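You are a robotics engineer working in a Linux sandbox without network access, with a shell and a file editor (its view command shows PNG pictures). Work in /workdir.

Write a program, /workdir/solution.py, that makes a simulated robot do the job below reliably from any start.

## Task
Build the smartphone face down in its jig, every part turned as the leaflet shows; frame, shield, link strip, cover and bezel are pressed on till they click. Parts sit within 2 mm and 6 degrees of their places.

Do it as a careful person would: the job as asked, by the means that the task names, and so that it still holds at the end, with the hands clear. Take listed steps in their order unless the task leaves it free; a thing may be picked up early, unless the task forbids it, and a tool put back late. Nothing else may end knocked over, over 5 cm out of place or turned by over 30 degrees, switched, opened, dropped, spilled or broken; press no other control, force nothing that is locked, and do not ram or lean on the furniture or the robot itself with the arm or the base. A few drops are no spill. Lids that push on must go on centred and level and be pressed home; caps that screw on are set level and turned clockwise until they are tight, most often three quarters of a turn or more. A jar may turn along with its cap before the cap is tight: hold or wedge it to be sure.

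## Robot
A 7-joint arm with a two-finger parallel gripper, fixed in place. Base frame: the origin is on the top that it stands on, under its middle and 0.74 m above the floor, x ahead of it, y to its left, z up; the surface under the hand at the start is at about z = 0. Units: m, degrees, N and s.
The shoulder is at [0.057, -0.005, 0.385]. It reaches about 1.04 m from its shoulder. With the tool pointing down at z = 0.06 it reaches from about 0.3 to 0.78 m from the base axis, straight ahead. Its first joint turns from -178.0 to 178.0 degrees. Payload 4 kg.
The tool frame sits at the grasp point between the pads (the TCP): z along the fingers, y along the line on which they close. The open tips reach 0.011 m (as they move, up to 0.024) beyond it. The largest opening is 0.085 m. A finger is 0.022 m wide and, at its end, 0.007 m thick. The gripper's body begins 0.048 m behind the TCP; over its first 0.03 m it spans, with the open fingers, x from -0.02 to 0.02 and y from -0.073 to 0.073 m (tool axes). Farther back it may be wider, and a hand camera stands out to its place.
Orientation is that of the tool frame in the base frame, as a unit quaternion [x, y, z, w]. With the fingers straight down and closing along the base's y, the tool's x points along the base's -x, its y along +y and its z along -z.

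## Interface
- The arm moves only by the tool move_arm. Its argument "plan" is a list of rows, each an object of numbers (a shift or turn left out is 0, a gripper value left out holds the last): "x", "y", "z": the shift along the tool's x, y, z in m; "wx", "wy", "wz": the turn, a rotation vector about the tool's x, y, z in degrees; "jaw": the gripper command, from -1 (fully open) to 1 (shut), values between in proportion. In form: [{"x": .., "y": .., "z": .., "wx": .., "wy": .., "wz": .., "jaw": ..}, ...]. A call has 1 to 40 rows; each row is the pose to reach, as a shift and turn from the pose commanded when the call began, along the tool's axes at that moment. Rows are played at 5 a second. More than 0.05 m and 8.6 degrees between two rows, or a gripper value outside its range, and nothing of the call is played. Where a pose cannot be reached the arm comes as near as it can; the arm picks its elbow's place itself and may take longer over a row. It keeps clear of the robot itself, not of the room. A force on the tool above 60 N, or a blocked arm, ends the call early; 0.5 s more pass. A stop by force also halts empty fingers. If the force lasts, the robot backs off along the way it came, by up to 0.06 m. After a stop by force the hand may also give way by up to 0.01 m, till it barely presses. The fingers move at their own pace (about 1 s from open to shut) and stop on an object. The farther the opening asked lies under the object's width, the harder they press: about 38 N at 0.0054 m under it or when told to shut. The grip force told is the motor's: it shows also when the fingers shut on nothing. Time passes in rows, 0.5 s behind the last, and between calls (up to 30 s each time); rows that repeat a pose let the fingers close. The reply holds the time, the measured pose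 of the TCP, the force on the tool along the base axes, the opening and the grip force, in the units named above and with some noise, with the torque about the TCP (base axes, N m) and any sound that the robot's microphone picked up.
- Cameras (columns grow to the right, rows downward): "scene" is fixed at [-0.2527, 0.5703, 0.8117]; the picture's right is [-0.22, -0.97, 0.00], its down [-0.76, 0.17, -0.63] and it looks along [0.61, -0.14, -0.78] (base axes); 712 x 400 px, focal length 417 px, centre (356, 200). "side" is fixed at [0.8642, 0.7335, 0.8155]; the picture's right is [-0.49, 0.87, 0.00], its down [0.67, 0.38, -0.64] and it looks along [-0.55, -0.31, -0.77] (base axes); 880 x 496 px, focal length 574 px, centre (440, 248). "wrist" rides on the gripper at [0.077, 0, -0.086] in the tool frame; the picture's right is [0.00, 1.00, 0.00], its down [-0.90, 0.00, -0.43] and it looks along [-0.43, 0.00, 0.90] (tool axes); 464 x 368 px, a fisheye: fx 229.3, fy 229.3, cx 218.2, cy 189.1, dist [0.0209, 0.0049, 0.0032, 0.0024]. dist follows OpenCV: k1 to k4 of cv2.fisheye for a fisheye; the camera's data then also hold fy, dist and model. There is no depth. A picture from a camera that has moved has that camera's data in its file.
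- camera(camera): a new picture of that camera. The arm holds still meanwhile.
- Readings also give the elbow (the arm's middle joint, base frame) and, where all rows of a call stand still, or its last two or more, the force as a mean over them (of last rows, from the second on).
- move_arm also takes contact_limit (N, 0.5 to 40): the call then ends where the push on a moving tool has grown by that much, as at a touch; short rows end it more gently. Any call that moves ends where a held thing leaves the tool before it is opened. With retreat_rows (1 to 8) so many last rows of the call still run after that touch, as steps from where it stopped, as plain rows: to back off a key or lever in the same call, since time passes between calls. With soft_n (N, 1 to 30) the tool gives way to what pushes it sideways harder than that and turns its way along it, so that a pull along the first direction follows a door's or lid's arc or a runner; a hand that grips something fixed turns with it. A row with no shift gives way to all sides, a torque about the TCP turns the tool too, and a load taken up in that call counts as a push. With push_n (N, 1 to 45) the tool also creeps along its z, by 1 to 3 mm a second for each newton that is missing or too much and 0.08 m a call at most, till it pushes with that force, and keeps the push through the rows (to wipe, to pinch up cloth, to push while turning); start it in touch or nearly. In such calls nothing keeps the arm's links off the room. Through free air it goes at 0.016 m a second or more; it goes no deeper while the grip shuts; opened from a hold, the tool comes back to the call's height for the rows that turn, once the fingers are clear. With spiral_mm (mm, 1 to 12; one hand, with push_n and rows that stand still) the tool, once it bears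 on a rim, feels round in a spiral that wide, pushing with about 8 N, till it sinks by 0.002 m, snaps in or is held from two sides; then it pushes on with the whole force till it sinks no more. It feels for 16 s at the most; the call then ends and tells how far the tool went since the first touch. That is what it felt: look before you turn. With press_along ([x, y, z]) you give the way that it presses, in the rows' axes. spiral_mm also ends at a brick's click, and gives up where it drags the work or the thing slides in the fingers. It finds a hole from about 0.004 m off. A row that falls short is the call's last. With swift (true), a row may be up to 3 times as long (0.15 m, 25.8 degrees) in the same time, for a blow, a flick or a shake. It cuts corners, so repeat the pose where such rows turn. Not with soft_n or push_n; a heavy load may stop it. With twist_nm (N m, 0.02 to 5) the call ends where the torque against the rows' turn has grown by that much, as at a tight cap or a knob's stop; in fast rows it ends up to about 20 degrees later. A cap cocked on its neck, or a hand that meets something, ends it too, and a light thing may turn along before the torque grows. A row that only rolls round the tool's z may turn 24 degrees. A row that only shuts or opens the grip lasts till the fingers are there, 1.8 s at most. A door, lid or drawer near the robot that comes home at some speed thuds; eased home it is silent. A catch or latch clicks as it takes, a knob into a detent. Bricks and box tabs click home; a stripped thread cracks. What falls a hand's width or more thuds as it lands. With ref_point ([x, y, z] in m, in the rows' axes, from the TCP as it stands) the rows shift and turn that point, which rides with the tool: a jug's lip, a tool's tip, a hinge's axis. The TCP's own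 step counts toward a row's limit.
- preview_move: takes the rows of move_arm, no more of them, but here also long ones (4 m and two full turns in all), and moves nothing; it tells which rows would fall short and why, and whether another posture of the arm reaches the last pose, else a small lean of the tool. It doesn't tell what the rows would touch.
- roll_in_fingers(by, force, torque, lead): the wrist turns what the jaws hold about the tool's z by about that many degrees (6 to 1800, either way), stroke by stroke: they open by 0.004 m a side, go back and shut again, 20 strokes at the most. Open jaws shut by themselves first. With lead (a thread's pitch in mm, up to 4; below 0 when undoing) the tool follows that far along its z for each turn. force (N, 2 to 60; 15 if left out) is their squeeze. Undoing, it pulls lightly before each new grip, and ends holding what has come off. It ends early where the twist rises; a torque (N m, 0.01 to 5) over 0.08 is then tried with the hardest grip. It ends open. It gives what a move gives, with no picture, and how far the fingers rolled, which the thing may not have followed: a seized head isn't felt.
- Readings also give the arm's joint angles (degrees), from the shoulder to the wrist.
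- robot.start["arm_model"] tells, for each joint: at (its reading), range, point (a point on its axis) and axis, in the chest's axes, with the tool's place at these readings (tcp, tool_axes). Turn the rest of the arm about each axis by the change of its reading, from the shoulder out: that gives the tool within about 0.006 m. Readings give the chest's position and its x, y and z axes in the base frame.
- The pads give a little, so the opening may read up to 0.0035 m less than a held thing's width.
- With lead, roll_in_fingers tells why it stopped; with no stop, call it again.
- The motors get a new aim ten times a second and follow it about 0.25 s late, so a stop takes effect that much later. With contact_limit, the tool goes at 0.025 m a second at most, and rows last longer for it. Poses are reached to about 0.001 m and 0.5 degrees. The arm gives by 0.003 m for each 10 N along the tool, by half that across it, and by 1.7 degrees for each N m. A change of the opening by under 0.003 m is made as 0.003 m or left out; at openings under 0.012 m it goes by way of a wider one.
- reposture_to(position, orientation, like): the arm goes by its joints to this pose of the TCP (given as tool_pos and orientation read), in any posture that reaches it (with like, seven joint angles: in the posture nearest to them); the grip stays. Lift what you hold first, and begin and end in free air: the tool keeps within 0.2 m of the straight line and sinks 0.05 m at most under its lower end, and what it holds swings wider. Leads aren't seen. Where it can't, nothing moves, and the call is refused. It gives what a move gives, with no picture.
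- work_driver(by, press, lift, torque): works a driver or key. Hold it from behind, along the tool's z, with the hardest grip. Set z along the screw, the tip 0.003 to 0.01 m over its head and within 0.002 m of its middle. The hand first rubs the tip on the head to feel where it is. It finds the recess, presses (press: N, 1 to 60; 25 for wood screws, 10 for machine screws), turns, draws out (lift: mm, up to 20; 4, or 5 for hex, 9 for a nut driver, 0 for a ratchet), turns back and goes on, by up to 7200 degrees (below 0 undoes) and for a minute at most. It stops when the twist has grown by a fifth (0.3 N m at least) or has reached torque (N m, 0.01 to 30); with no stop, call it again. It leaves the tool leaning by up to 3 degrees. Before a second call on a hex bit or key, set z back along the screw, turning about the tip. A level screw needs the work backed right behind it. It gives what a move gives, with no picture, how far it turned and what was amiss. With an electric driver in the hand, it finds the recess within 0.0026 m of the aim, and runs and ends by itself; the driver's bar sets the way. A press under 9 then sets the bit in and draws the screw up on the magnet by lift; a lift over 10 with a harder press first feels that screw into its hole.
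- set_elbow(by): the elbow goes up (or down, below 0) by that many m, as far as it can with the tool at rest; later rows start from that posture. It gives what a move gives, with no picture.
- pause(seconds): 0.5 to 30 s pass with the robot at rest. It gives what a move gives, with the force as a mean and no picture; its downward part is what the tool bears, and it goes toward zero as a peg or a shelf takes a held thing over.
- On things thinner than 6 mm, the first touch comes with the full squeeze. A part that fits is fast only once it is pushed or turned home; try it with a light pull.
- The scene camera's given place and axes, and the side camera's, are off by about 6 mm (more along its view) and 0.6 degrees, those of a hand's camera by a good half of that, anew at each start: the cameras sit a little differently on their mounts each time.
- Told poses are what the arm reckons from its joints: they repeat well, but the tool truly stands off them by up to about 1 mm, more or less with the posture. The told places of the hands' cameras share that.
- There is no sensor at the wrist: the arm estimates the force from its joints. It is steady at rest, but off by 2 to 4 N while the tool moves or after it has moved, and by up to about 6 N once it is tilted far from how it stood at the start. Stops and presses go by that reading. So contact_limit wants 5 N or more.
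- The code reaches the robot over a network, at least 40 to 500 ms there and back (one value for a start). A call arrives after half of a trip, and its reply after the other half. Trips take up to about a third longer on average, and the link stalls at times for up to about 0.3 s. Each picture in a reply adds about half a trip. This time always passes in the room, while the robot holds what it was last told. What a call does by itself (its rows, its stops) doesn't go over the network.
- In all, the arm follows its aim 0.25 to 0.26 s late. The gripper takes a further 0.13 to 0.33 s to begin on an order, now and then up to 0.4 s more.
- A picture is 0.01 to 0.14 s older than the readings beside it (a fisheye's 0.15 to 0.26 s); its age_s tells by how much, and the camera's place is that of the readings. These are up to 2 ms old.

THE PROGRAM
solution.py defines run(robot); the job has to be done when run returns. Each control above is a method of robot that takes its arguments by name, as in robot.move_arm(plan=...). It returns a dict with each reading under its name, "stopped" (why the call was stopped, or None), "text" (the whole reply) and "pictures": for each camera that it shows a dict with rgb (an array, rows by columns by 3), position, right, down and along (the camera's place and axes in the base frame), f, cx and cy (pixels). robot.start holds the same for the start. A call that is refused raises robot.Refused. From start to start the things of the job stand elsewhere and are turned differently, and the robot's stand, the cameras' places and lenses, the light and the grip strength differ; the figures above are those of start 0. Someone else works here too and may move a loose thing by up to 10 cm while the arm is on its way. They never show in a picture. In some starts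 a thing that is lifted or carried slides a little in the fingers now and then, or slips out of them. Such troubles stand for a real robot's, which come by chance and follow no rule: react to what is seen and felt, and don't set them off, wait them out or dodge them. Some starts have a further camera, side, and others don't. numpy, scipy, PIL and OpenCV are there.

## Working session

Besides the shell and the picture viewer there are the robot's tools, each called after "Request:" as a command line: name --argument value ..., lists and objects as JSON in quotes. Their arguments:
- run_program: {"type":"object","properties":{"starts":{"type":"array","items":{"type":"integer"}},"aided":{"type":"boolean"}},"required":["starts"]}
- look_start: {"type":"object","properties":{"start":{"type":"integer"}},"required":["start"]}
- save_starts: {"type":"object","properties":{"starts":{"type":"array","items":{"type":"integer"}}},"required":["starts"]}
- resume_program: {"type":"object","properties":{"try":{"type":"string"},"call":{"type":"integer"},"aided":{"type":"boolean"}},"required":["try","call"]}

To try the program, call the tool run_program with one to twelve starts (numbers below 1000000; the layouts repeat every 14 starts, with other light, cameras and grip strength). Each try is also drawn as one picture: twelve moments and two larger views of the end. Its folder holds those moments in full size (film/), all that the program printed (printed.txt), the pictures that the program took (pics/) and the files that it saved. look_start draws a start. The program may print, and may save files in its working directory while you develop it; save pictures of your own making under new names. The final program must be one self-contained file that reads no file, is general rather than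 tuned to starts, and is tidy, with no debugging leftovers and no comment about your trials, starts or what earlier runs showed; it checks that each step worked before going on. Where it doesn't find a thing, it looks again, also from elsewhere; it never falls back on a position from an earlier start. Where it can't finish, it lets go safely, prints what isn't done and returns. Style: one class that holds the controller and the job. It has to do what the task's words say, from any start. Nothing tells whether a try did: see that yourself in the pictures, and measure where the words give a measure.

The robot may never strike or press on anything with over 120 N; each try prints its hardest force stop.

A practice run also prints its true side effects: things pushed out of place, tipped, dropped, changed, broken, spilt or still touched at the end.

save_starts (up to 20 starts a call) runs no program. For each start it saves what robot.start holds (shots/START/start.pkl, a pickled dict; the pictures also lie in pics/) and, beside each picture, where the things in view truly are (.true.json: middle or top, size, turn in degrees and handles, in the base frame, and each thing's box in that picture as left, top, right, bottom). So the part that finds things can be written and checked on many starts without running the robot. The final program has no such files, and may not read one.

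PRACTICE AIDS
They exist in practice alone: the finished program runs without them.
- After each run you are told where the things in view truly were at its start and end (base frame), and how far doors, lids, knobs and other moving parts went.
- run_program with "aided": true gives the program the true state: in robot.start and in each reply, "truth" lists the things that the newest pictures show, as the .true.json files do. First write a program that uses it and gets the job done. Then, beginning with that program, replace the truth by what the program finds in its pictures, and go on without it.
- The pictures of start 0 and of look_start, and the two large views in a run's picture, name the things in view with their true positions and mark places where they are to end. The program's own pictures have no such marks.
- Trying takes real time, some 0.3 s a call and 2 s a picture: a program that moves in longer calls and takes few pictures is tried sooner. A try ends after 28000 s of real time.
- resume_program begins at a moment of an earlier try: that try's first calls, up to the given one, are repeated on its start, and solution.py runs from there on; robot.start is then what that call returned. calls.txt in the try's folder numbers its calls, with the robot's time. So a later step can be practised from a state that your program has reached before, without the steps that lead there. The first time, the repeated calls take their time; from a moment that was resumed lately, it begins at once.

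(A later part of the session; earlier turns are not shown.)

```bash
cd /workdir; cat src/50_plan.py src/60_job.py src/90_run.py; cat mk.py dev.py e_job.py e_x5.py
```

```text
    # ------------------------------------------------------------------ choosing a grip

    def seat_of(self, name):
        base, place = STEPS[name]
        return self.poses[base] @ self.pose(np.array(place) * MM)

    def finger_points(self, width, play):
        """Points on the finger tips all the way from holding a width to being play wider, and on the rest of the hand."""
        across = np.arange(.3 * MM, 8 * MM + play / 2, 1.2 * MM)
        reach = self.tip_reach(width + 2 * np.clip(across - 7 * MM, 0, play / 2))
        tips = [(x, side * (width / 2 + y), z) for x in np.linspace(-.0117, .0117, 17) for side in (-1, 1)
                for y, z in zip(across, reach)]
        flanks = [(x, y, z - rise) for x, y, z in tips if abs(x) > .011 for rise in (.003, .007, .012)]
        return np.r_[tips, flanks, self.hand_points(width + play)[8:]]

    def hold_pose(self, width, turn, offset, pitch, roll):
        """The tool's pose on a part, with the lowest corner of its finger tips level with the part's underside."""
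        pose = self.pose(turn=(0, 0, turn)) @ self.pose((offset, 0, 0)) @ FACE_DOWN @ self.pose(turn=(roll, 0, 0))
        pose = pose @ self.pose(turn=(0, pitch, 0)) @ self.pose((.009 * np.clip(pitch / .3, -1, 1), 0, -self.tip_reach(width)))
        corners = np.array([(x, y, self.tip_reach(width)) for x in (-.011, .011) for y in (-width / 2, width / 2)])
        return self.shifted(pose, (0, 0, -self.apply(pose, corners)[:, 2].min()))

    def plan_grip(self, name, seat, avoid=()):
        """The best way to take a part as it lies and to set it on a seat, or None."""
        model, pose = self.models[name], self.poses[name]
        width, length, flank = model['shape'][0, 2], model['shape'][0, 3], FLANKS.get(name, MODELS[name][0][5]) * MM
        ways = []
        for turn in np.arange(4) * np.pi / 2:
            across, along = (length, width) if round(np.cos(turn)) else (width, length)
            if across < .061:
                span = max(6 * MM, .36 * along)
                for share, pitch, roll in itertools.product(np.linspace(-1, 1, 9), range(-50, 51, 10), (0, -4, 4, -9, 9, -15, 15)):
                    cost = share ** 2 * (1 + 10 * span) + abs(pitch) / 15 + abs(roll) / 3
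                    ways.append((cost, across, turn, share * span, pitch * DEG, roll * DEG))
        best = dict(cost=np.inf)
        for cost, across, turn, offset, pitch, roll in sorted(ways):
            if cost >= best['cost']:
                break
            taking, setting = (self.hold_pose(across, turn, offset, pitch, lean) for lean in (roll, 0))
            if not all(.247 < np.linalg.norm(self.wrist_of(tool)) < .729 for tool in (pose @ taking, seat @ setting)):
                continue
            to_take = -self.headroom(self.apply(pose @ taking, self.finger_points(across, PLAY)), name).min()
            to_set = -self.headroom(self.apply(seat @ setting, self.finger_points(across, RELEASE)), name).min()
            top = flank - BLUNT * np.cos(pitch) - across * abs(np.sin(roll))
            lift = max(to_take / pose[2, 2], min(to_set + .3 * MM, top - 1.2 * MM), top - min(3 * MM, flank + .4 * MM))
            bite, drop = top - lift, max(0, to_set - lift)
            if bite < -.5 * MM or drop > 2.5 * MM:
                continue
            cost += 3 * max(0, 1.2 - bite / MM) + max(0, 2 - bite / MM) + drop / MM
            taking, setting = self.shifted(taking, (0, 0, lift)), self.shifted(setting, (0, 0, lift))
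            cost += sum(60 * max(0, np.linalg.norm(self.wrist_of(tool)) - .7) for tool in (pose @ taking, seat @ setting))
            if cost < best['cost']:
                joints = [next(self.postures(tool), None) for end in (pose @ taking, seat @ setting) for tool in (end, self.lifted(end))]
                if all(posture is not None for posture in joints):
                    cost += sum(abs(posture[2]) + max(0, abs(posture[6]) - 2.8) for posture in joints) / 2
                    cost += .1 * (abs(joints[0][6] - self.joints[6]) + abs(joints[2][6] - joints[0][6]))
                    if cost < best['cost']:
                        best = dict(cost=cost, hold=taking, width=across, bite=bite, drop=drop, way=(turn / DEG, offset / MM, pitch / DEG, roll / DEG, lift / MM))
        return best if 'hold' in best else None

    # ------------------------------------------------------------------ handling parts

    def take(self, name, plan, views):
        """Grips a part as planned and lifts it."""
        width = plan['width']
        self.open_to(width + PLAY)
        self.travel(self.poses[name] @ plan['hold'])
        view = self.picture()
        rating, pose = self.refine(name, [self.poses[name]], views + [view])
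        self.poses[name] = pose
        tool = pose @ plan['hold']
        self.glide(self.shifted(tool, .008 * pose[:3, 2]), step=.012)
        self.glide(tool, step=2 * MM, rest=3, contact_limit=7)
        if not self.reply['stopped']:
            self.settle(tool, .5 * MM, 1)
        self.log('at grip', fmt(np.linalg.inv(tool) @ self.tool))
        self.open_to(width - np.clip(1.5 * plan['bite'], 2.5 * MM, 3.5 * MM))
        self.log('closed', fmt(np.linalg.inv(tool) @ self.tool), self.width, self.reply['gripper_force'], self.force)
        if abs(self.width - width) > 2 * MM or self.reply['gripper_force'] < 2.5:
            raise Trouble(f'the fingers missed the {name}')
        self.held = name
        self.grip = self.squared(np.linalg.inv(self.tool) @ pose)
        self.log('   grip', fmt(self.grip))
        self.glide(self.shifted(self.aim, (0, 0, .008)), step=.003)
        self.glide(self.lifted(self.aim), step=.01)

    def squared(self, grip):
        """A part's pose in the hand once the pads have centred it and laid its sides flat against them."""
        middle = self.pose((0, 0, self.models[self.held]['shape'][0, 5] / 2))
        grip = grip @ middle
        axis = grip[:3, np.argmax(abs(grip[1, :2]))]
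        grip[:3, :3] = self.pose(turn=np.cross(axis * np.sign(axis[1]), (0, 1, 0)))[:3, :3] @ grip[:3, :3]
        grip[1, 3] = 0
        return grip @ np.linalg.inv(middle)

    def track_held(self, view):
        """Corrects the held part's pose in the hand from a picture."""
        name = self.held
        crosswise = abs(self.grip[1, 0]) > .7
        spread = (.4, 3, .3, 3, .5, 1) if crosswise else (3, .4, .3, .5, 3, 1)
        pose, share = self.fit(name, self.poses[name], [view], spread, (5, 4, 3, 2, 2))
        self.grip = np.linalg.inv(self.tool) @ pose
        self.poses[name] = pose
        self.log('   grip', fmt(self.grip), 'colour', self.colour_score(name, pose, [view]))
        return share

    def track_phone(self, views):
        """Corrects the poses of the jig and of what sits in it from new pictures."""
        stack = ['jig'] + self.done
        for name in stack:
            if name in ('jig', 'cover') or name in ('frame', 'main board') and 'cover' not in stack:
                spread = (3, 3, .4, .1, .1, 1) if name == 'jig' else (.5, .5, .2, .1, .1, .5)
                pose, share = self.fit(name, self.poses[name], views, spread, (4, 3, 2, 2) if name == 'jig' else (2, 2, 2), self.bodies(name))
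                if share > .4:
                    moved = pose @ np.linalg.inv(self.poses[name])
                    for other in stack:
                        if self.rests_on(other, name):
                            self.poses[other] = moved @ self.poses[other]

    def rests_on(self, name, base):
        return name == base or name in STEPS and self.rests_on(STEPS[name][0], base)

    def rim_height(self, name, seat):
        """How high the walls that a part's outline has to pass stand above its seat."""
        half = self.models[name]['size'][:2] / 2
        grid = np.stack(np.meshgrid(*[np.arange(-side - 2 * MM, side + 2.1 * MM, MM) for side in half], 0), -1).reshape(-1, 3)
        return -self.headroom(self.apply(seat, grid[(abs(grid[:, :2]) > half - 2.5 * MM).any(1)]), name).min()

    def rub(self, centre, radius):
        """Moves the tool once round a small level circle and back to its centre."""
        angles = np.linspace(0, 2.25 * np.pi, 10)
        self.follow([self.shifted(centre, (radius * np.cos(angle), radius * np.sin(angle), 0)) for angle in angles] + [centre] * 2)

    def set_in(self, name, plan):
        """Carries the held part to its seat, lowers it and lets go."""
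        rim = self.rim_height(name, self.seat_of(name))
        for height in (None, rim + .002):
            tool = self.seat_of(name) @ np.linalg.inv(self.grip)
            if height is None:
                self.travel(tool)
            else:
                self.glide(self.shifted(tool, (0, 0, height)), step=.008)
            view = self.picture()
            self.track_held(view)
            self.track_phone([view])
        tool = self.seat_of(name) @ np.linalg.inv(self.grip)
        floor = tool[2, 3] + plan['drop']
        self.glide(self.shifted(tool, (0, 0, rim + .001)), rest=3)
        self.settle(self.shifted(tool, (0, 0, rim + .001)), .5 * MM, 1)
        self.log('above', rim, fmt(np.linalg.inv(self.seat_of(name)) @ self.poses[name]))
        for radius in (1.1 * MM, 1.8 * MM, 2.5 * MM, None):
            self.glide(self.shifted(self.aim, (0, 0, floor - MM - self.aim[2, 3])), step=.7 * MM, rest=3, contact_limit=6)
            self.log('down', fmt(np.linalg.inv(self.seat_of(name)) @ self.poses[name]), self.force)
            if radius is None or self.tool[2, 3] < floor + min(1.3 * MM, (rim - plan['drop']) / 2):
                break
            self.rub(self.shifted(tool, (0, 0, self.tool[2, 3] - 1.2 * MM - tool[2, 3])), radius)
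            self.log('rubbed', fmt(np.linalg.inv(self.seat_of(name)) @ self.poses[name]), self.force)
            self.glide(self.shifted(self.tool, (0, 0, -.5 * MM)))
        self.picture()
        self.held = None
        self.open_to(plan['width'] + RELEASE)
        self.glide(self.shifted(self.aim, (0, 0, .008)), step=.003)
        self.glide(self.lifted(self.aim), step=.012)

    def check(self, name):
        self.open_to(.085)
        seat = self.seat_of(name)
        views = [self.look_at(self.top_of(name, seat), .135, side) for side in (-17, 17)]
        self.track_phone(views)
        seat = self.seat_of(name)
        self.poses[name], share = self.fit(name, seat, views, (2, 2, 2, 5, 5, 5), (4, 3, 2, 2), self.bodies(name, STEPS[name][0]))
        self.log('CHECK', name, fmt(np.linalg.inv(seat) @ self.poses[name]), share, self.colour_score(name, self.poses[name], views))

    def press(self, name, place=(0, 0), force=30):
        self.open_to(0)
        pose = self.poses[name]
        top = self.models[name]['shape'][self.top_plate(self.models[name], np.array([place]))[0], 5]
        point = self.apply(pose, np.r_[place, top]) + (0, 0, self.tip_reach(0))
        tools = [self.pose(point, (0, 0, self.yaw_of(pose) + turn)) @ FACE_DOWN for turn in np.arange(4) * np.pi / 2]
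        tool = min((tool for tool in tools if self.reaches(tool)), key=lambda tool: np.linalg.norm(self.gap(self.tool, tool)[1]))
        self.travel(tool)
        self.glide(self.shifted(tool, (0, 0, .004)), step=.008)
        self.glide(self.shifted(tool, (0, 0, -.016)), step=.6 * MM, contact_limit=force)
        self.log('pressed', name, fmt(np.linalg.inv(tool) @ self.tool), self.force)
        self.glide(self.lifted(self.tool), step=.008)

    def install(self, name):
        views = self.locate(name)
        plan = self.plan_grip(name, self.seat_of(name))
        self.log('PLAN', name, fmt(self.poses[name]), plan and {k: np.round(v, 4) for k, v in plan.items() if k != 'hold'})
        self.take(name, plan, views)
        self.set_in(name, plan)
        self.check(name)
        if name in CLICKING:
            self.press(name)
            self.check(name)
        self.done.append(name)

    def prepare(self):
        self.calibrate(self.find_jig())
        self.survey()
        self.find_leaflet()
        self.find_trays()
        self.take_stock()


def run(robot):
    PhoneBuilder(robot).build()
"""mk.py [exp.py [checkpoint.pkl]] : builds solution.py"""
import sys,glob,base64,zlib
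s=''.join(open(f).read() for f in sorted(glob.glob('src/*.py')))
if len(sys.argv)>1:
    state=repr(base64.b64encode(zlib.compress(open(sys.argv[2],'rb').read())).decode()) if len(sys.argv)>2 else 'None'
    s+=open('dev.py').read()+f'\nSTATE={state}\n'+open(sys.argv[1]).read()
open('solution.py','w').write(s)
compile(s,'solution.py','exec')

import pickle, time, base64, zlib, traceback
def fmt(T): return f"{np.round(T[:3,3]*1e3,2).tolist()} {Rotation.from_matrix(T[:3,:3]).as_euler('ZYX',degrees=True).round(1).tolist()}"
class Dev(PhoneBuilder):
    calls = 0
    npic = 0
    def log(self, *a):
        with open('log.txt', 'a') as f: print(f"[{self.calls} t{self.reply['t']}]", *a, file=f)
    def command(self, control, **k):
        try: super().command(control, **k)
        except OutOfReach as e: self.log('  refused', e, k.get('position'), np.round(k.get('like', 0))); raise
        self.calls += 1
        r = self.reply
        extra = [l for l in r['text'].split('\n') if l.split(':')[0] not in KNOWN]
        with open('trace.txt', 'a') as f:
            print(self.calls, r['t'], control, len(k.get('plan', ())), {a: b for a, b in k.items() if a not in ('plan', 'position', 'orientation', 'like')}, fmt(self.tool @ FACE_DOWN), 'w', r['width'], r['gripper_force'], 'F', self.force.tolist(), 'q', r['joint angles'], r['stopped'], extra, file=f)
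        if r['stopped'] or extra: self.log('  !', control, r['stopped'], extra)
    def view_of(self, picture, hand=None):
        v = super().view_of(picture, hand); self.calls += 1; self.npic += 1
        v['id'] = self.calls
        pickle.dump(dict(picture=picture, tool=self.tool, width=self.width, hand=hand is not None, mount=self.mount, poses=dict(self.poses), held=self.held, grip=self.grip, done=list(self.done)), open(f'v{self.calls:04d}.pkl', 'wb'))
        return v
    def fit(self, name, pose, views, spread, *a, **k):
        T, s = super().fit(name, pose, views, spread, *a, **k)
        if not getattr(self, 'quiet', 0): self.log('  fit', name, [v['id'] for v in views], spread, fmt(T), round(s, 2), ('mount ' + fmt(self.mount)) if k.get('calibrate') else '')
        return T, s
    def checkpoint(self, tag):
        st = {k: v for k, v in self.__dict__.items() if k not in ('robot', 'models', 'reply') and not callable(v)}
        pickle.dump(st, open(f'ck_{self.calls:04d}_{tag}.pkl'.replace(' ', '_'), 'wb'))
    @classmethod
    def make(cls, robot, state):
        if state is None: return cls(robot)
        self = cls.__new__(cls); self.robot = robot
        self.models = {name: self.build_model(plates) for name, plates in MODELS.items()}
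        self.__dict__.update(pickle.loads(zlib.decompress(base64.b64decode(state))))
        if 'tool_pos' in robot.start: self.note(robot.start)
        if not hasattr(self, 'aim'): self.aim = self.tool
        return self
KNOWN = {'stops so far','t','tool_pos','orientation','force','mean force','moment','width','gripper_force','joint angles','elbow',"joints allow a turn about the tool's z of",'chest position','chest axes'}
def tr(b,*keys):
    r=b.robot.camera(camera='wrist'); b.calls+=1
    T=r.get('truth') or []
    if isinstance(T,dict): T=T.get('things',T)
    for t in T:
        if any(k in t['name'] for k in keys): b.log('   TRUE',{k:v for k,v in t.items() if k not in('box','size')})
UPTO='bezel'
def run(robot):
    b=Dev.make(robot,STATE)
    try:
        if STATE is None:
            b.quiet=1; b.prepare(); b.quiet=0
            b.command('pause',seconds=.5); b.checkpoint('survey')
        for n in STEPS:
            if n not in b.done:
                b.log('=====',n); b.install(n); b.command('pause',seconds=.5); b.checkpoint(n)
            if n==UPTO: break
    except Exception: traceback.print_exc()
def two(b,ax,ay,bx,by,force,roll,close=0):
    F=b.poses['main board']
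    A=b.apply(F,np.array([ax,ay,7.5])*MM); B=b.apply(F,np.array([bx,by,7.5])*MM)
    d=B-A; w=np.linalg.norm(d)-.007; b.open_to(w); u=d/np.linalg.norm(d)
    yaw=np.arctan2(d[1],d[0])+np.pi/2
    tools=[b.pose((A+B)/2+(0,0,b.tip_reach(w)),(0,0,yaw+t))@FACE_DOWN for t in (0,np.pi)]
    tool=min((t for t in tools if b.reaches(t)),key=lambda t:np.linalg.norm(b.gap(b.tool,t)[1]))
    axis=np.cross(u,(0,0,1))
    def at(roll,dz): return b.pose(A+(0,0,dz*MM),axis*roll*DEG)@b.pose(-A)@tool
    b.travel(at(roll,0)); b.glide(at(roll,3),step=.008,rest=2); b.picture(); n0=b.snaps
    side=np.zeros(3); m0=np.array(b.reply['moment'])
    for dz in range(0,34,2):
        b.glide(b.shifted(at(roll,-dz),side),step=1.5*MM,rest=3)
        r=np.dot(b.turn_of(b.tool@np.linalg.inv(tool)),axis)/DEG
        err=at(r,0)[:3,3]-b.tool[:3,3]; side=side+np.clip(.5*err*(1,1,0),-MM,MM)
        b.log('pressed',dz,'roll',round(r,1),np.round(-err@F[:3,:3]*1e3,1),round(b.width*1e3,1),b.reply['gripper_force'],(b.force@F[:3,:3]).round(0),'M',round(float((b.reply['moment']-m0)@axis),2),b.snaps-n0); tr(b,'strip','main board')
        if b.force[2]>force or b.snaps>n0 or err[2]>.009 or b.reply['stopped']: break
    b.picture()
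    b.glide(b.shifted(b.aim,(0,0,(dz+4)*MM)),step=3*MM); tr(b,'strip','main board')
    b.glide(b.lifted(b.aim),step=.008)
    return b.snaps>n0
def run(robot):
    b=Dev.make(robot,STATE)
    mode,args=variant(robot)
    b.log('PARTS',mode,args)
    try:
        b.quiet=1; b.prepare(); b.quiet=0
        STEPS['loudspeaker']=('jig',(0,0,20)); STEPS['main board']=('jig',(0,29,20))
        b.install('loudspeaker' if mode=='stand' else 'main board')
        if mode=='stand': b.locate('main board'); b.poses['main board'][2,3]=b.table+.011; b.done.append('main board')
        def track(views):
            pose,share=b.fit('main board',b.poses['main board'],views,(1.5,1.5,.05,.1,.1,1.5),(4,3,2,2),b.bodies('main board'))
            if share>.4: b.poses['main board']=pose
        b.track_phone=track
        b.poses['main board']=b.level(b.poses['main board']); b.poses['main board'][2,3]=b.table+(.011 if mode=='stand' else .02)
        parts=['shield']
        for n in parts:
            b.log('=====',n); b.install(n)
        name='link strip'; b.log('=====',name)
        views=b.locate(name); plan=b.plan_grip(name,b.seat_of(name))
        b.log('PLAN', name, fmt(b.poses[name]), {k: np.round(v, 4) for k, v in plan.items() if k != 'hold'})
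        b.take(name,plan,views); b.set_in(name,plan); b.check(name); b.command('pause',seconds=.5); b.checkpoint(name)
        for a in args:
            b.log('TWO',a)
            if two(b,*a): break
        b.check(name)
    except Exception: traceback.print_exc()
```

View /workdir/tmp/l1.png

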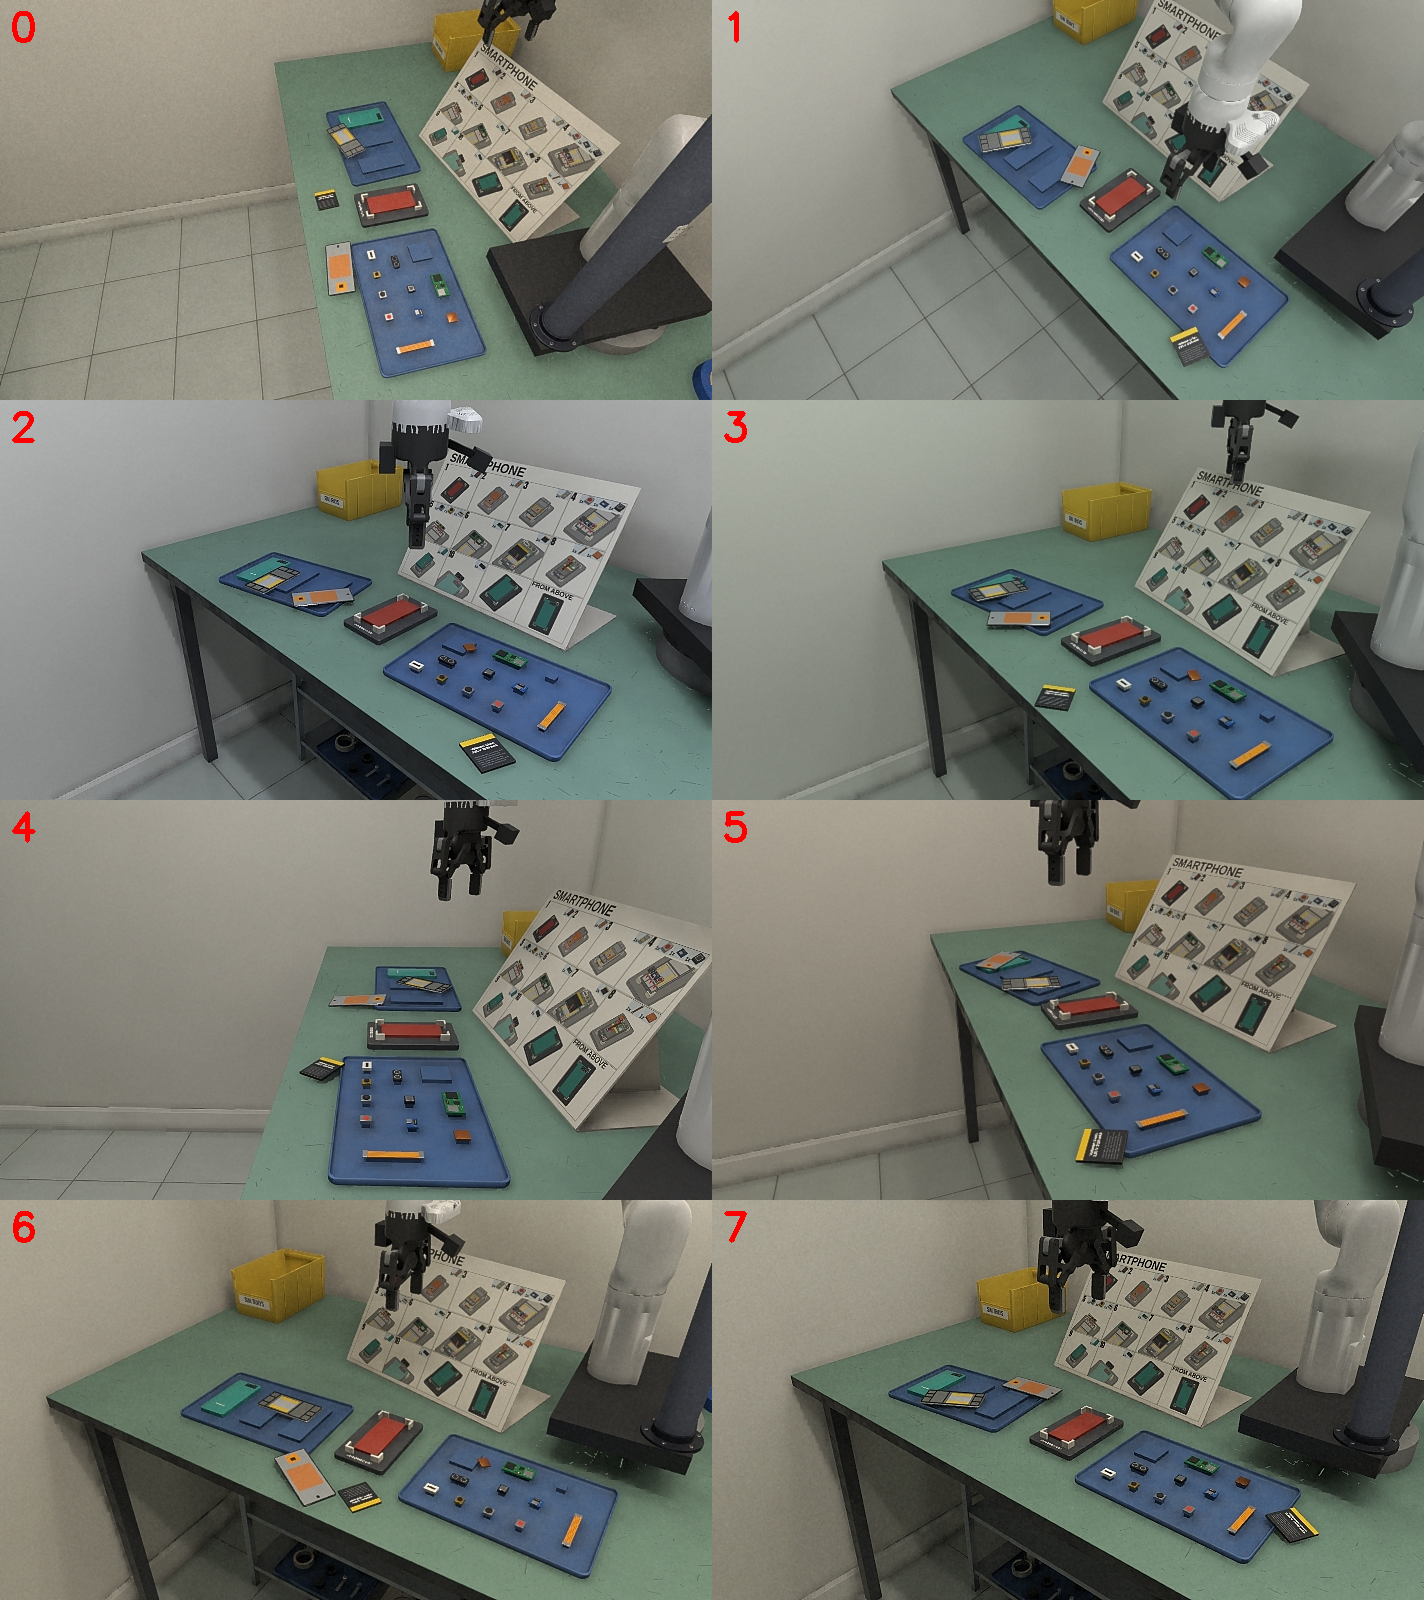

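View /workdir/tmp/l2.png

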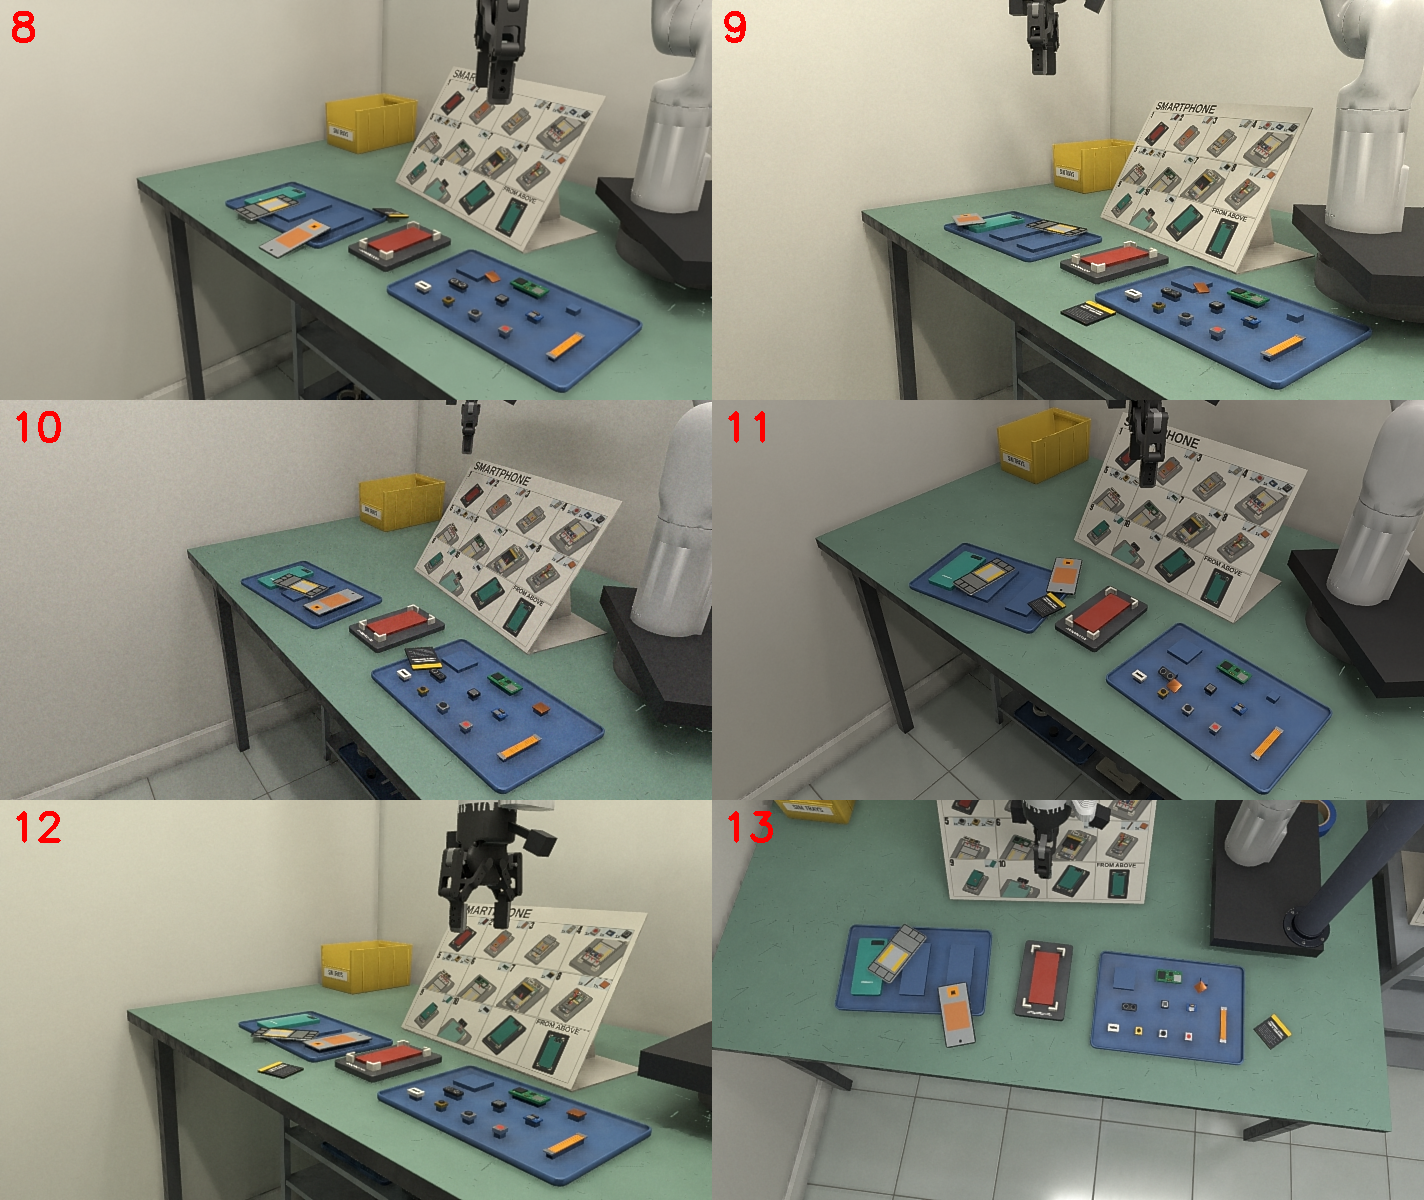

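```bash
cd /workdir; cat truth.py off2.py sh.py lg.sh lt.sh ls.sh mkvar.py; ls runs | tail -20; nproc; free -g
```

```text
import json,glob,numpy as np
NAMES={'phone jig':'jig','display panel':'display','phone frame':'frame','teal phone cover':'cover','copper shield':'shield','black loudspeaker':'loudspeaker','blue charging board':'charging board','vibration motor':'motor','green main board':'main board','white earpiece':'earpiece','gold camera':'gold camera','silver camera':'silver camera','flat phone battery':'battery','orange link strip':'link strip','camera bezel':'bezel','smartphone leaflet':'leaflet'}
def truth(s):
    out={}
    for f in glob.glob(f'shots/{s}/pics/*.true.json'):
        for t in json.load(open(f))['things']:
            n=NAMES.get(t['name'],t['name'])
            if 'tray' in n: n='small tray' if t['size'][1]>0.2 else 'large tray'
            out[n]=t
    return out
if __name__=='__main__':
  for s in range(14):
    T=truth(s); print('---',s,[n for n in T if n not in NAMES.values()])
    for n in ('jig','leaflet','small tray','large tray','display','frame','cover','battery','shield','bezel','link strip','main board'):
        if n in T:
            t=T[n]; c=t['centre']; r=np.hypot(c[0]-.06,c[1]); az=np.degrees(np.arctan2(c[1],c[0]-.06))
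            print(f"{n[:5]}({c[0]:.3f},{c[1]:.3f},{c[2]*1e3:.0f}) y{t['yaw']:.0f} t{t['tilt']} r{r:.2f} a{az:.0f}",end=' | ')
    print()
import pickle,glob,json,numpy as np,cv2,time,sys,os
os.chdir('/workdir')
exec(compile(''.join(open(f).read() for f in sorted(glob.glob('src/*.py'))),'src','exec'))
from viz import save,grid
from truth import truth
class R0:
    class Refused(Exception): pass
    def __init__(s,n=0): s.start=pickle.load(open(f'shots/{n}/start.pkl','rb'))
def new(n=0): return PhoneBuilder(R0(n))
def rd(run): return sorted(glob.glob(f"runs/{run[0]:03d}_start{run[1]}" if isinstance(run,tuple) else f"runs/{int(run):03d}_*"))[0]
def raw(run,i): return pickle.load(open(f'{rd(run)}/v{i:04d}.pkl','rb'))
def ids(run): return [int(f[-8:-4]) for f in sorted(glob.glob(f'{rd(run)}/v*.pkl'))]
def lv(b,run,i,state=False):
    o=raw(run,i)
    if state: b.mount,b.poses,b.held,b.grip,b.done=o['mount'],dict(o['poses']),o['held'],o['grip'],o['done']; b.tool=o['tool']; b.width=o['width']
    v=b.view_of(o['picture'],b.hand_boxes(o['tool'],o['width']) if o['hand'] else None); v['id']=i; v['tool']=o['tool']
    return v
def fmt(T): return f"{np.round(T[:3,3]*1e3,2).tolist()} {Rotation.from_matrix(T[:3,:3]).as_euler('ZYX',degrees=True).round(1).tolist()}"
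def draw(b,name,T,v,scale=4,pad=14,bodies=()):
    pts,g,f,w,t=b.match_edges(name,T,v,2,bodies)
    allp=b.project(v,b.apply(T,b.models[name]['points']))[0]
    lo=np.maximum(allp.min(0)-pad,0).astype(int); hi=np.minimum(allp.max(0)+pad,v['rgb'].shape[1::-1]).astype(int)
    if (hi<=lo).any(): return np.zeros((10,10,3),np.uint8)
    if scale>20: scale=scale/(hi-lo).max()
    im=cv2.resize(v['rgb'][lo[1]:hi[1],lo[0]:hi[0]],None,fx=scale,fy=scale,interpolation=cv2.INTER_CUBIC)
    for u,ff,ww in zip(b.project(v,pts)[0],f,w):
        c=(0,255,0) if abs(ff)<.8 and ww>.1 else (255,0,255)
        cv2.circle(im,tuple(np.round(((u-lo+.5)*scale-.5)*16).astype(int)),14,c,-1,cv2.LINE_AA,4)
    return im
"""sh.py run ids... : raw wrist pictures side by side"""
from off2 import *
run=sys.argv[1]; run=tuple(map(int,run.split(':'))) if ':' in run else int(run)
ims=[]
for i in map(int,sys.argv[2:]):
    im=cv2.resize(raw(run,i)['picture']['rgb'],None,fx=1.4,fy=1.4,interpolation=cv2.INTER_CUBIC); cv2.putText(im,str(i),(5,25),0,.8,(255,255,0),2); ims.append(im)
save('tmp/a.png',grid(ims,min(3,len(ims))))
#!/bin/bash
# lg.sh run start [pattern] : short log
d=$(ls -d runs/$(printf %03d $1)_start$2); grep -v '  fit \|   grip \|the force on the tool changed by as much as was asked; the commanded pose now lies on the row.s line, as far along as the tool got \["' $d/log.txt | sed 's/np.float64//g; s/np.int64//g; s/array//g; s/  */ /g; s/stopped in row \([0-9]*\): the force on the tool changed[^[]*/row\1 /' | cut -c1-${W:-190}; tail -${T:-3} $d/printed.txt
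#!/bin/bash
W=230 ./lg.sh $1 $2 | sed "s/'name': //; s/^\[[^]]*\]//; s/'centre': //; s/'foot_top_z': //" | tr -d "'{}" | awk '/pressed [0-9]/{printf "%s",$0; next}{print}'
#!/bin/bash
./lt.sh $1 $2 | sed 's/TRUE orange link strip, /S/; s/TRUE green main board, /B/; s/\[0\.[0-9]*, -*0\.[0-9]*, \(0\.[0-9]*\)\], yaw: -*[0-9.]*,/\1/; s/0\.0\([0-9][0-9]\)\b/\1/g' | awk '/pressed [0-9]/{printf "%s",$0; next}{print}' | cut -c1-170
"""mkvar.py body.py '{start: variant}' -> tmp/exp.py with VARIANT lookup by start joint angles"""
import sys,pickle
V=eval(sys.argv[2])
K={tuple(float(a) for a in pickle.load(open(f'shots/{n}/start.pkl','rb'))['joint angles']):v for n,v in V.items()}
assert len(K)==len(V)
open('tmp/exp.py','w').write(f"K={K!r}\ndef variant(robot): return min(K.items(),key=lambda kv:np.abs(np.array(kv[0])-robot.start['joint angles']).sum())[1]\n"+open(sys.argv[1]).read())
025_start51
025_start62
025_start65
025_start76
025_start90
026_start9
027_start9
028_start9
029_start0
029_start12
029_start14
029_start26
029_start34
029_start4
029_start48
030_start0
030_start12
030_start14
030_start26
030_start4
2
               total        used        free      shared  buff/cache   available
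Mem:               3           0           3           0           0           3
Swap:              0           0           0
```

```bash
cd /workdir; grep -h refused runs/0[12]*/log.txt runs/03*/log.txt | sed 's/^\[[^]]*\]//' | cut -c1-330 | head -24; tail -12 runs/029_start34/trace.txt | cut -c1-220
```

```text
   refused reposture_to was refused: it found no way there; nothing moved [-0.04768737907908049, 0.33946458904505106, 0.18256593088144582] [ 107.   27.    0.  121.    0.   32. -137.]
   refused reposture_to was refused: it found no way there; nothing moved [-0.04768737907908049, 0.33946458904505106, 0.18256593088144582] [  95.   28.  -17.  121.   15.   33. -153.]
   refused reposture_to was refused: it found no way there; nothing moved [-0.04768737907908049, 0.33946458904505106, 0.18256593088144582] [ 120.   27.   17.  122.  -15.   33. -123.]
   refused reposture_to was refused: it found no way there; nothing moved [0.05094736499685558, 0.34207378434098296, 0.18246595976125599] [ 91.  26.   0. 124.  -0.  30. -91.]
   refused reposture_to was refused: it found no way there; nothing moved [0.050812617784280596, 0.34550676468298597, 0.18246610156389112] [ 91.  26.   0. 123.  -0.  31. -61.]
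   refused reposture_to was refused: it found no way there; nothing moved [-0.0488363806573626, 0.34628295919179947, 0.18206594053420586] [107.  28.   0. 120.  -0.  32. -47.]
   refused reposture_to was refused: it found no way there; nothing moved [0.050647305971403815, 0.3452064261405129, 0.18226594697968165] [ 91.  26.   0. 123.  -0.  31. -51.]
   refused reposture_to was refused: it found no way there; nothing moved [-0.04817095877893989, 0.3444215019357169, 0.18196596035985646] [107.  27.   0. 121.  -0.  32. -77.]
   refused reposture_to was refused: it found no way there; nothing moved [0.12751877864612293, 0.28260061619226884, 0.05889807252023608] [ 76.  45.   0. 136.  -0.  -1.  94.]
   refused reposture_to was refused: it found no way there; nothing moved [0.12751877864612293, 0.28260061619226884, 0.05889807252023608] [ 76.  45.   0. 136.  -0.  -1.  94.]
   refused reposture_to was refused: it found no way there; nothing moved [0.12751877864612293, 0.28260061619226884, 0.05889807252023608] [ 76.  45.   0. 136.  -0.  -1.  94.]
   refused reposture_to was refused: it found no way there; nothing moved [0.12751877864612293, 0.28260061619226884, 0.05889807252023608] [ 64.  47. -17. 136.  96.  13.  -2.]
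   refused reposture_to was refused: it found no way there; nothing moved [0.12751877864612293, 0.28260061619226884, 0.05889807252023608] [  89.   46.   17.  137.  -96.   12. -171.]
   refused reposture_to was refused: it found no way there; nothing moved [0.12751877864612293, 0.28260061619226884, 0.05889807252023608] [ 51.  52. -34. 135.  94.  26.   2.]
   refused reposture_to was refused: it found no way there; nothing moved [0.12751877864612293, 0.28260061619226884, 0.05889807252023608] [ 41.  61. -52. 135.  94.  43.   3.]
   refused reposture_to was refused: it found no way there; nothing moved [0.18311784929655744, 0.22624179241264186, 0.05877212185009953] [ 48.  47. -17. 142. 122.  15. -93.]
   refused reposture_to was refused: it found no way there; nothing moved [0.18311784929655744, 0.22624179241264186, 0.05877212185009953] [ 36.  53. -34. 141. 107.  28. -77.]
   refused reposture_to was refused: it found no way there; nothing moved [0.18311784929655744, 0.22624179241264186, 0.05877212185009953] [ 26.  62. -52. 141. 101.  45. -71.]
   refused reposture_to was refused: it found no way there; nothing moved [0.11465176778164557, 0.16781555847559937, 0.07008255749058258] [ 65.  46.   0. 142. -24.   9.  53.]
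   refused reposture_to was refused: it found no way there; nothing moved [0.11465176778164557, 0.16781555847559937, 0.07008255749058258] [ 65.  46.   0. 142. -24.   9.  53.]
   refused reposture_to was refused: it found no way there; nothing moved [0.11465176778164557, 0.16781555847559937, 0.07008255749058258] [ 52.  48. -17. 141.  45.  12. -18.]
   refused reposture_to was refused: it found no way there; nothing moved [0.11465176778164557, 0.16781555847559937, 0.07008255749058258] [ 40.  53. -34. 141.  69.  24. -43.]
   refused reposture_to was refused: it found no way there; nothing moved [0.11465176778164557, 0.16781555847559937, 0.07008255749058258] [ 29.  62. -52. 140.  77.  41. -53.]
   refused reposture_to was refused: it found no way there; nothing moved [0.19315628022974501, 0.24176270568250147, 0.05877212185009953] [ 61.  45.   0. 139.  -0.  -4.  49.]
170 240.5 pause 0 {'seconds': 0.5} [351.2, 321.1, 67.0] [-89.9, -0.4, 0.1] w 0.0852 0.1 F [1.73, 0.77, 1.66] q [47.5, 48.1, -0.5, 109.1, 1.5, 23.1, 40.9] None []
172 241.8 reposture_to 0 {} [420.1, 314.6, 66.8] [-99.8, -0.1, -0.1] w 0.0852 0.1 F [-1.4, 0.4, 1.9] q [41.2, 50.8, 0.3, 100.1, -0.6, 29.3, 39.7] None []
173 242.8 pause 0 {'seconds': 0.5} [419.7, 314.8, 66.8] [-99.7, -0.2, 0.0] w 0.0852 0.1 F [-1.74, 0.24, 1.79] q [41.3, 50.7, 0.4, 100.2, -0.6, 29.1, 39.7] None []
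175 251.2 reposture_to 0 {} [254.5, 259.0, 68.1] [-112.5, -9.6, 8.2] w 0.0852 0.1 F [2.2, -0.6, 0.4] q [62.2, 45.9, 0.8, 122.2, 23.3, 22.3, -15.8] None []
176 253.4 reposture_to 0 {} [186.9, 224.9, 70.1] [-116.0, -9.0, 11.8] w 0.0852 0.0 F [0.3, 1.4, 1.5] q [73.0, 44.8, 0.5, 132.9, 38.0, 16.3, -45.4] None []
177 256.4 reposture_to 0 {} [90.3, 260.8, 58.5] [-129.9, 0.0, -0.1] w 0.0852 0.0 F [1.0, -0.1, 2.1] q [83.0, 45.4, 0.0, 141.4, 0.5, -6.8, -33.5] None []
178 257.4 pause 0 {'seconds': 0.5} [90.4, 261.1, 58.5] [-129.9, 0.0, -0.1] w 0.0852 0.1 F [0.99, -0.13, 2.12] q [82.9, 45.4, 0.0, 141.4, 0.6, -6.8, -33.6] None []
180 262.4 reposture_to 0 {} [134.9, 210.4, 66.3] [-117.9, -6.3, 7.3] w 0.0852 0.1 F [1.9, -0.2, 1.2] q [77.8, 44.6, 0.3, 141.0, 65.8, 5.6, -81.1] None []
181 275.6 reposture_to 0 {} [192.2, 243.3, 58.3] [-70.0, 0.1, 0.1] w 0.0852 0.1 F [-2.0, -0.9, 1.1] q [77.2, 46.7, 21.4, 139.5, -105.2, 15.9, 153.6] None []
182 276.6 pause 0 {'seconds': 0.5} [192.1, 243.4, 58.3] [-70.0, 0.1, 0.1] w 0.0852 0.1 F [-2.09, -0.87, 1.07] q [77.2, 46.7, 21.4, 139.5, -105.3, 15.9, 153.6] None []
184 283.2 move_arm 1 {} [192.2, 243.4, 58.2] [-70.0, 0.1, 0.1] w 0.0348 0.0 F [-2.07, -0.86, 1.05] q [77.2, 46.7, 21.4, 139.5, -105.3, 15.9, 153.6] None []
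185 284.1 move_arm 2 {} [192.1, 243.1, 70.9] [-70.0, 0.1, 0.2] w 0.0348 0.0 F [0.5, -0.4, 1.1] q [73.1, 43.2, 15.8, 139.5, -99.5, 10.8, 148.2] None []
```

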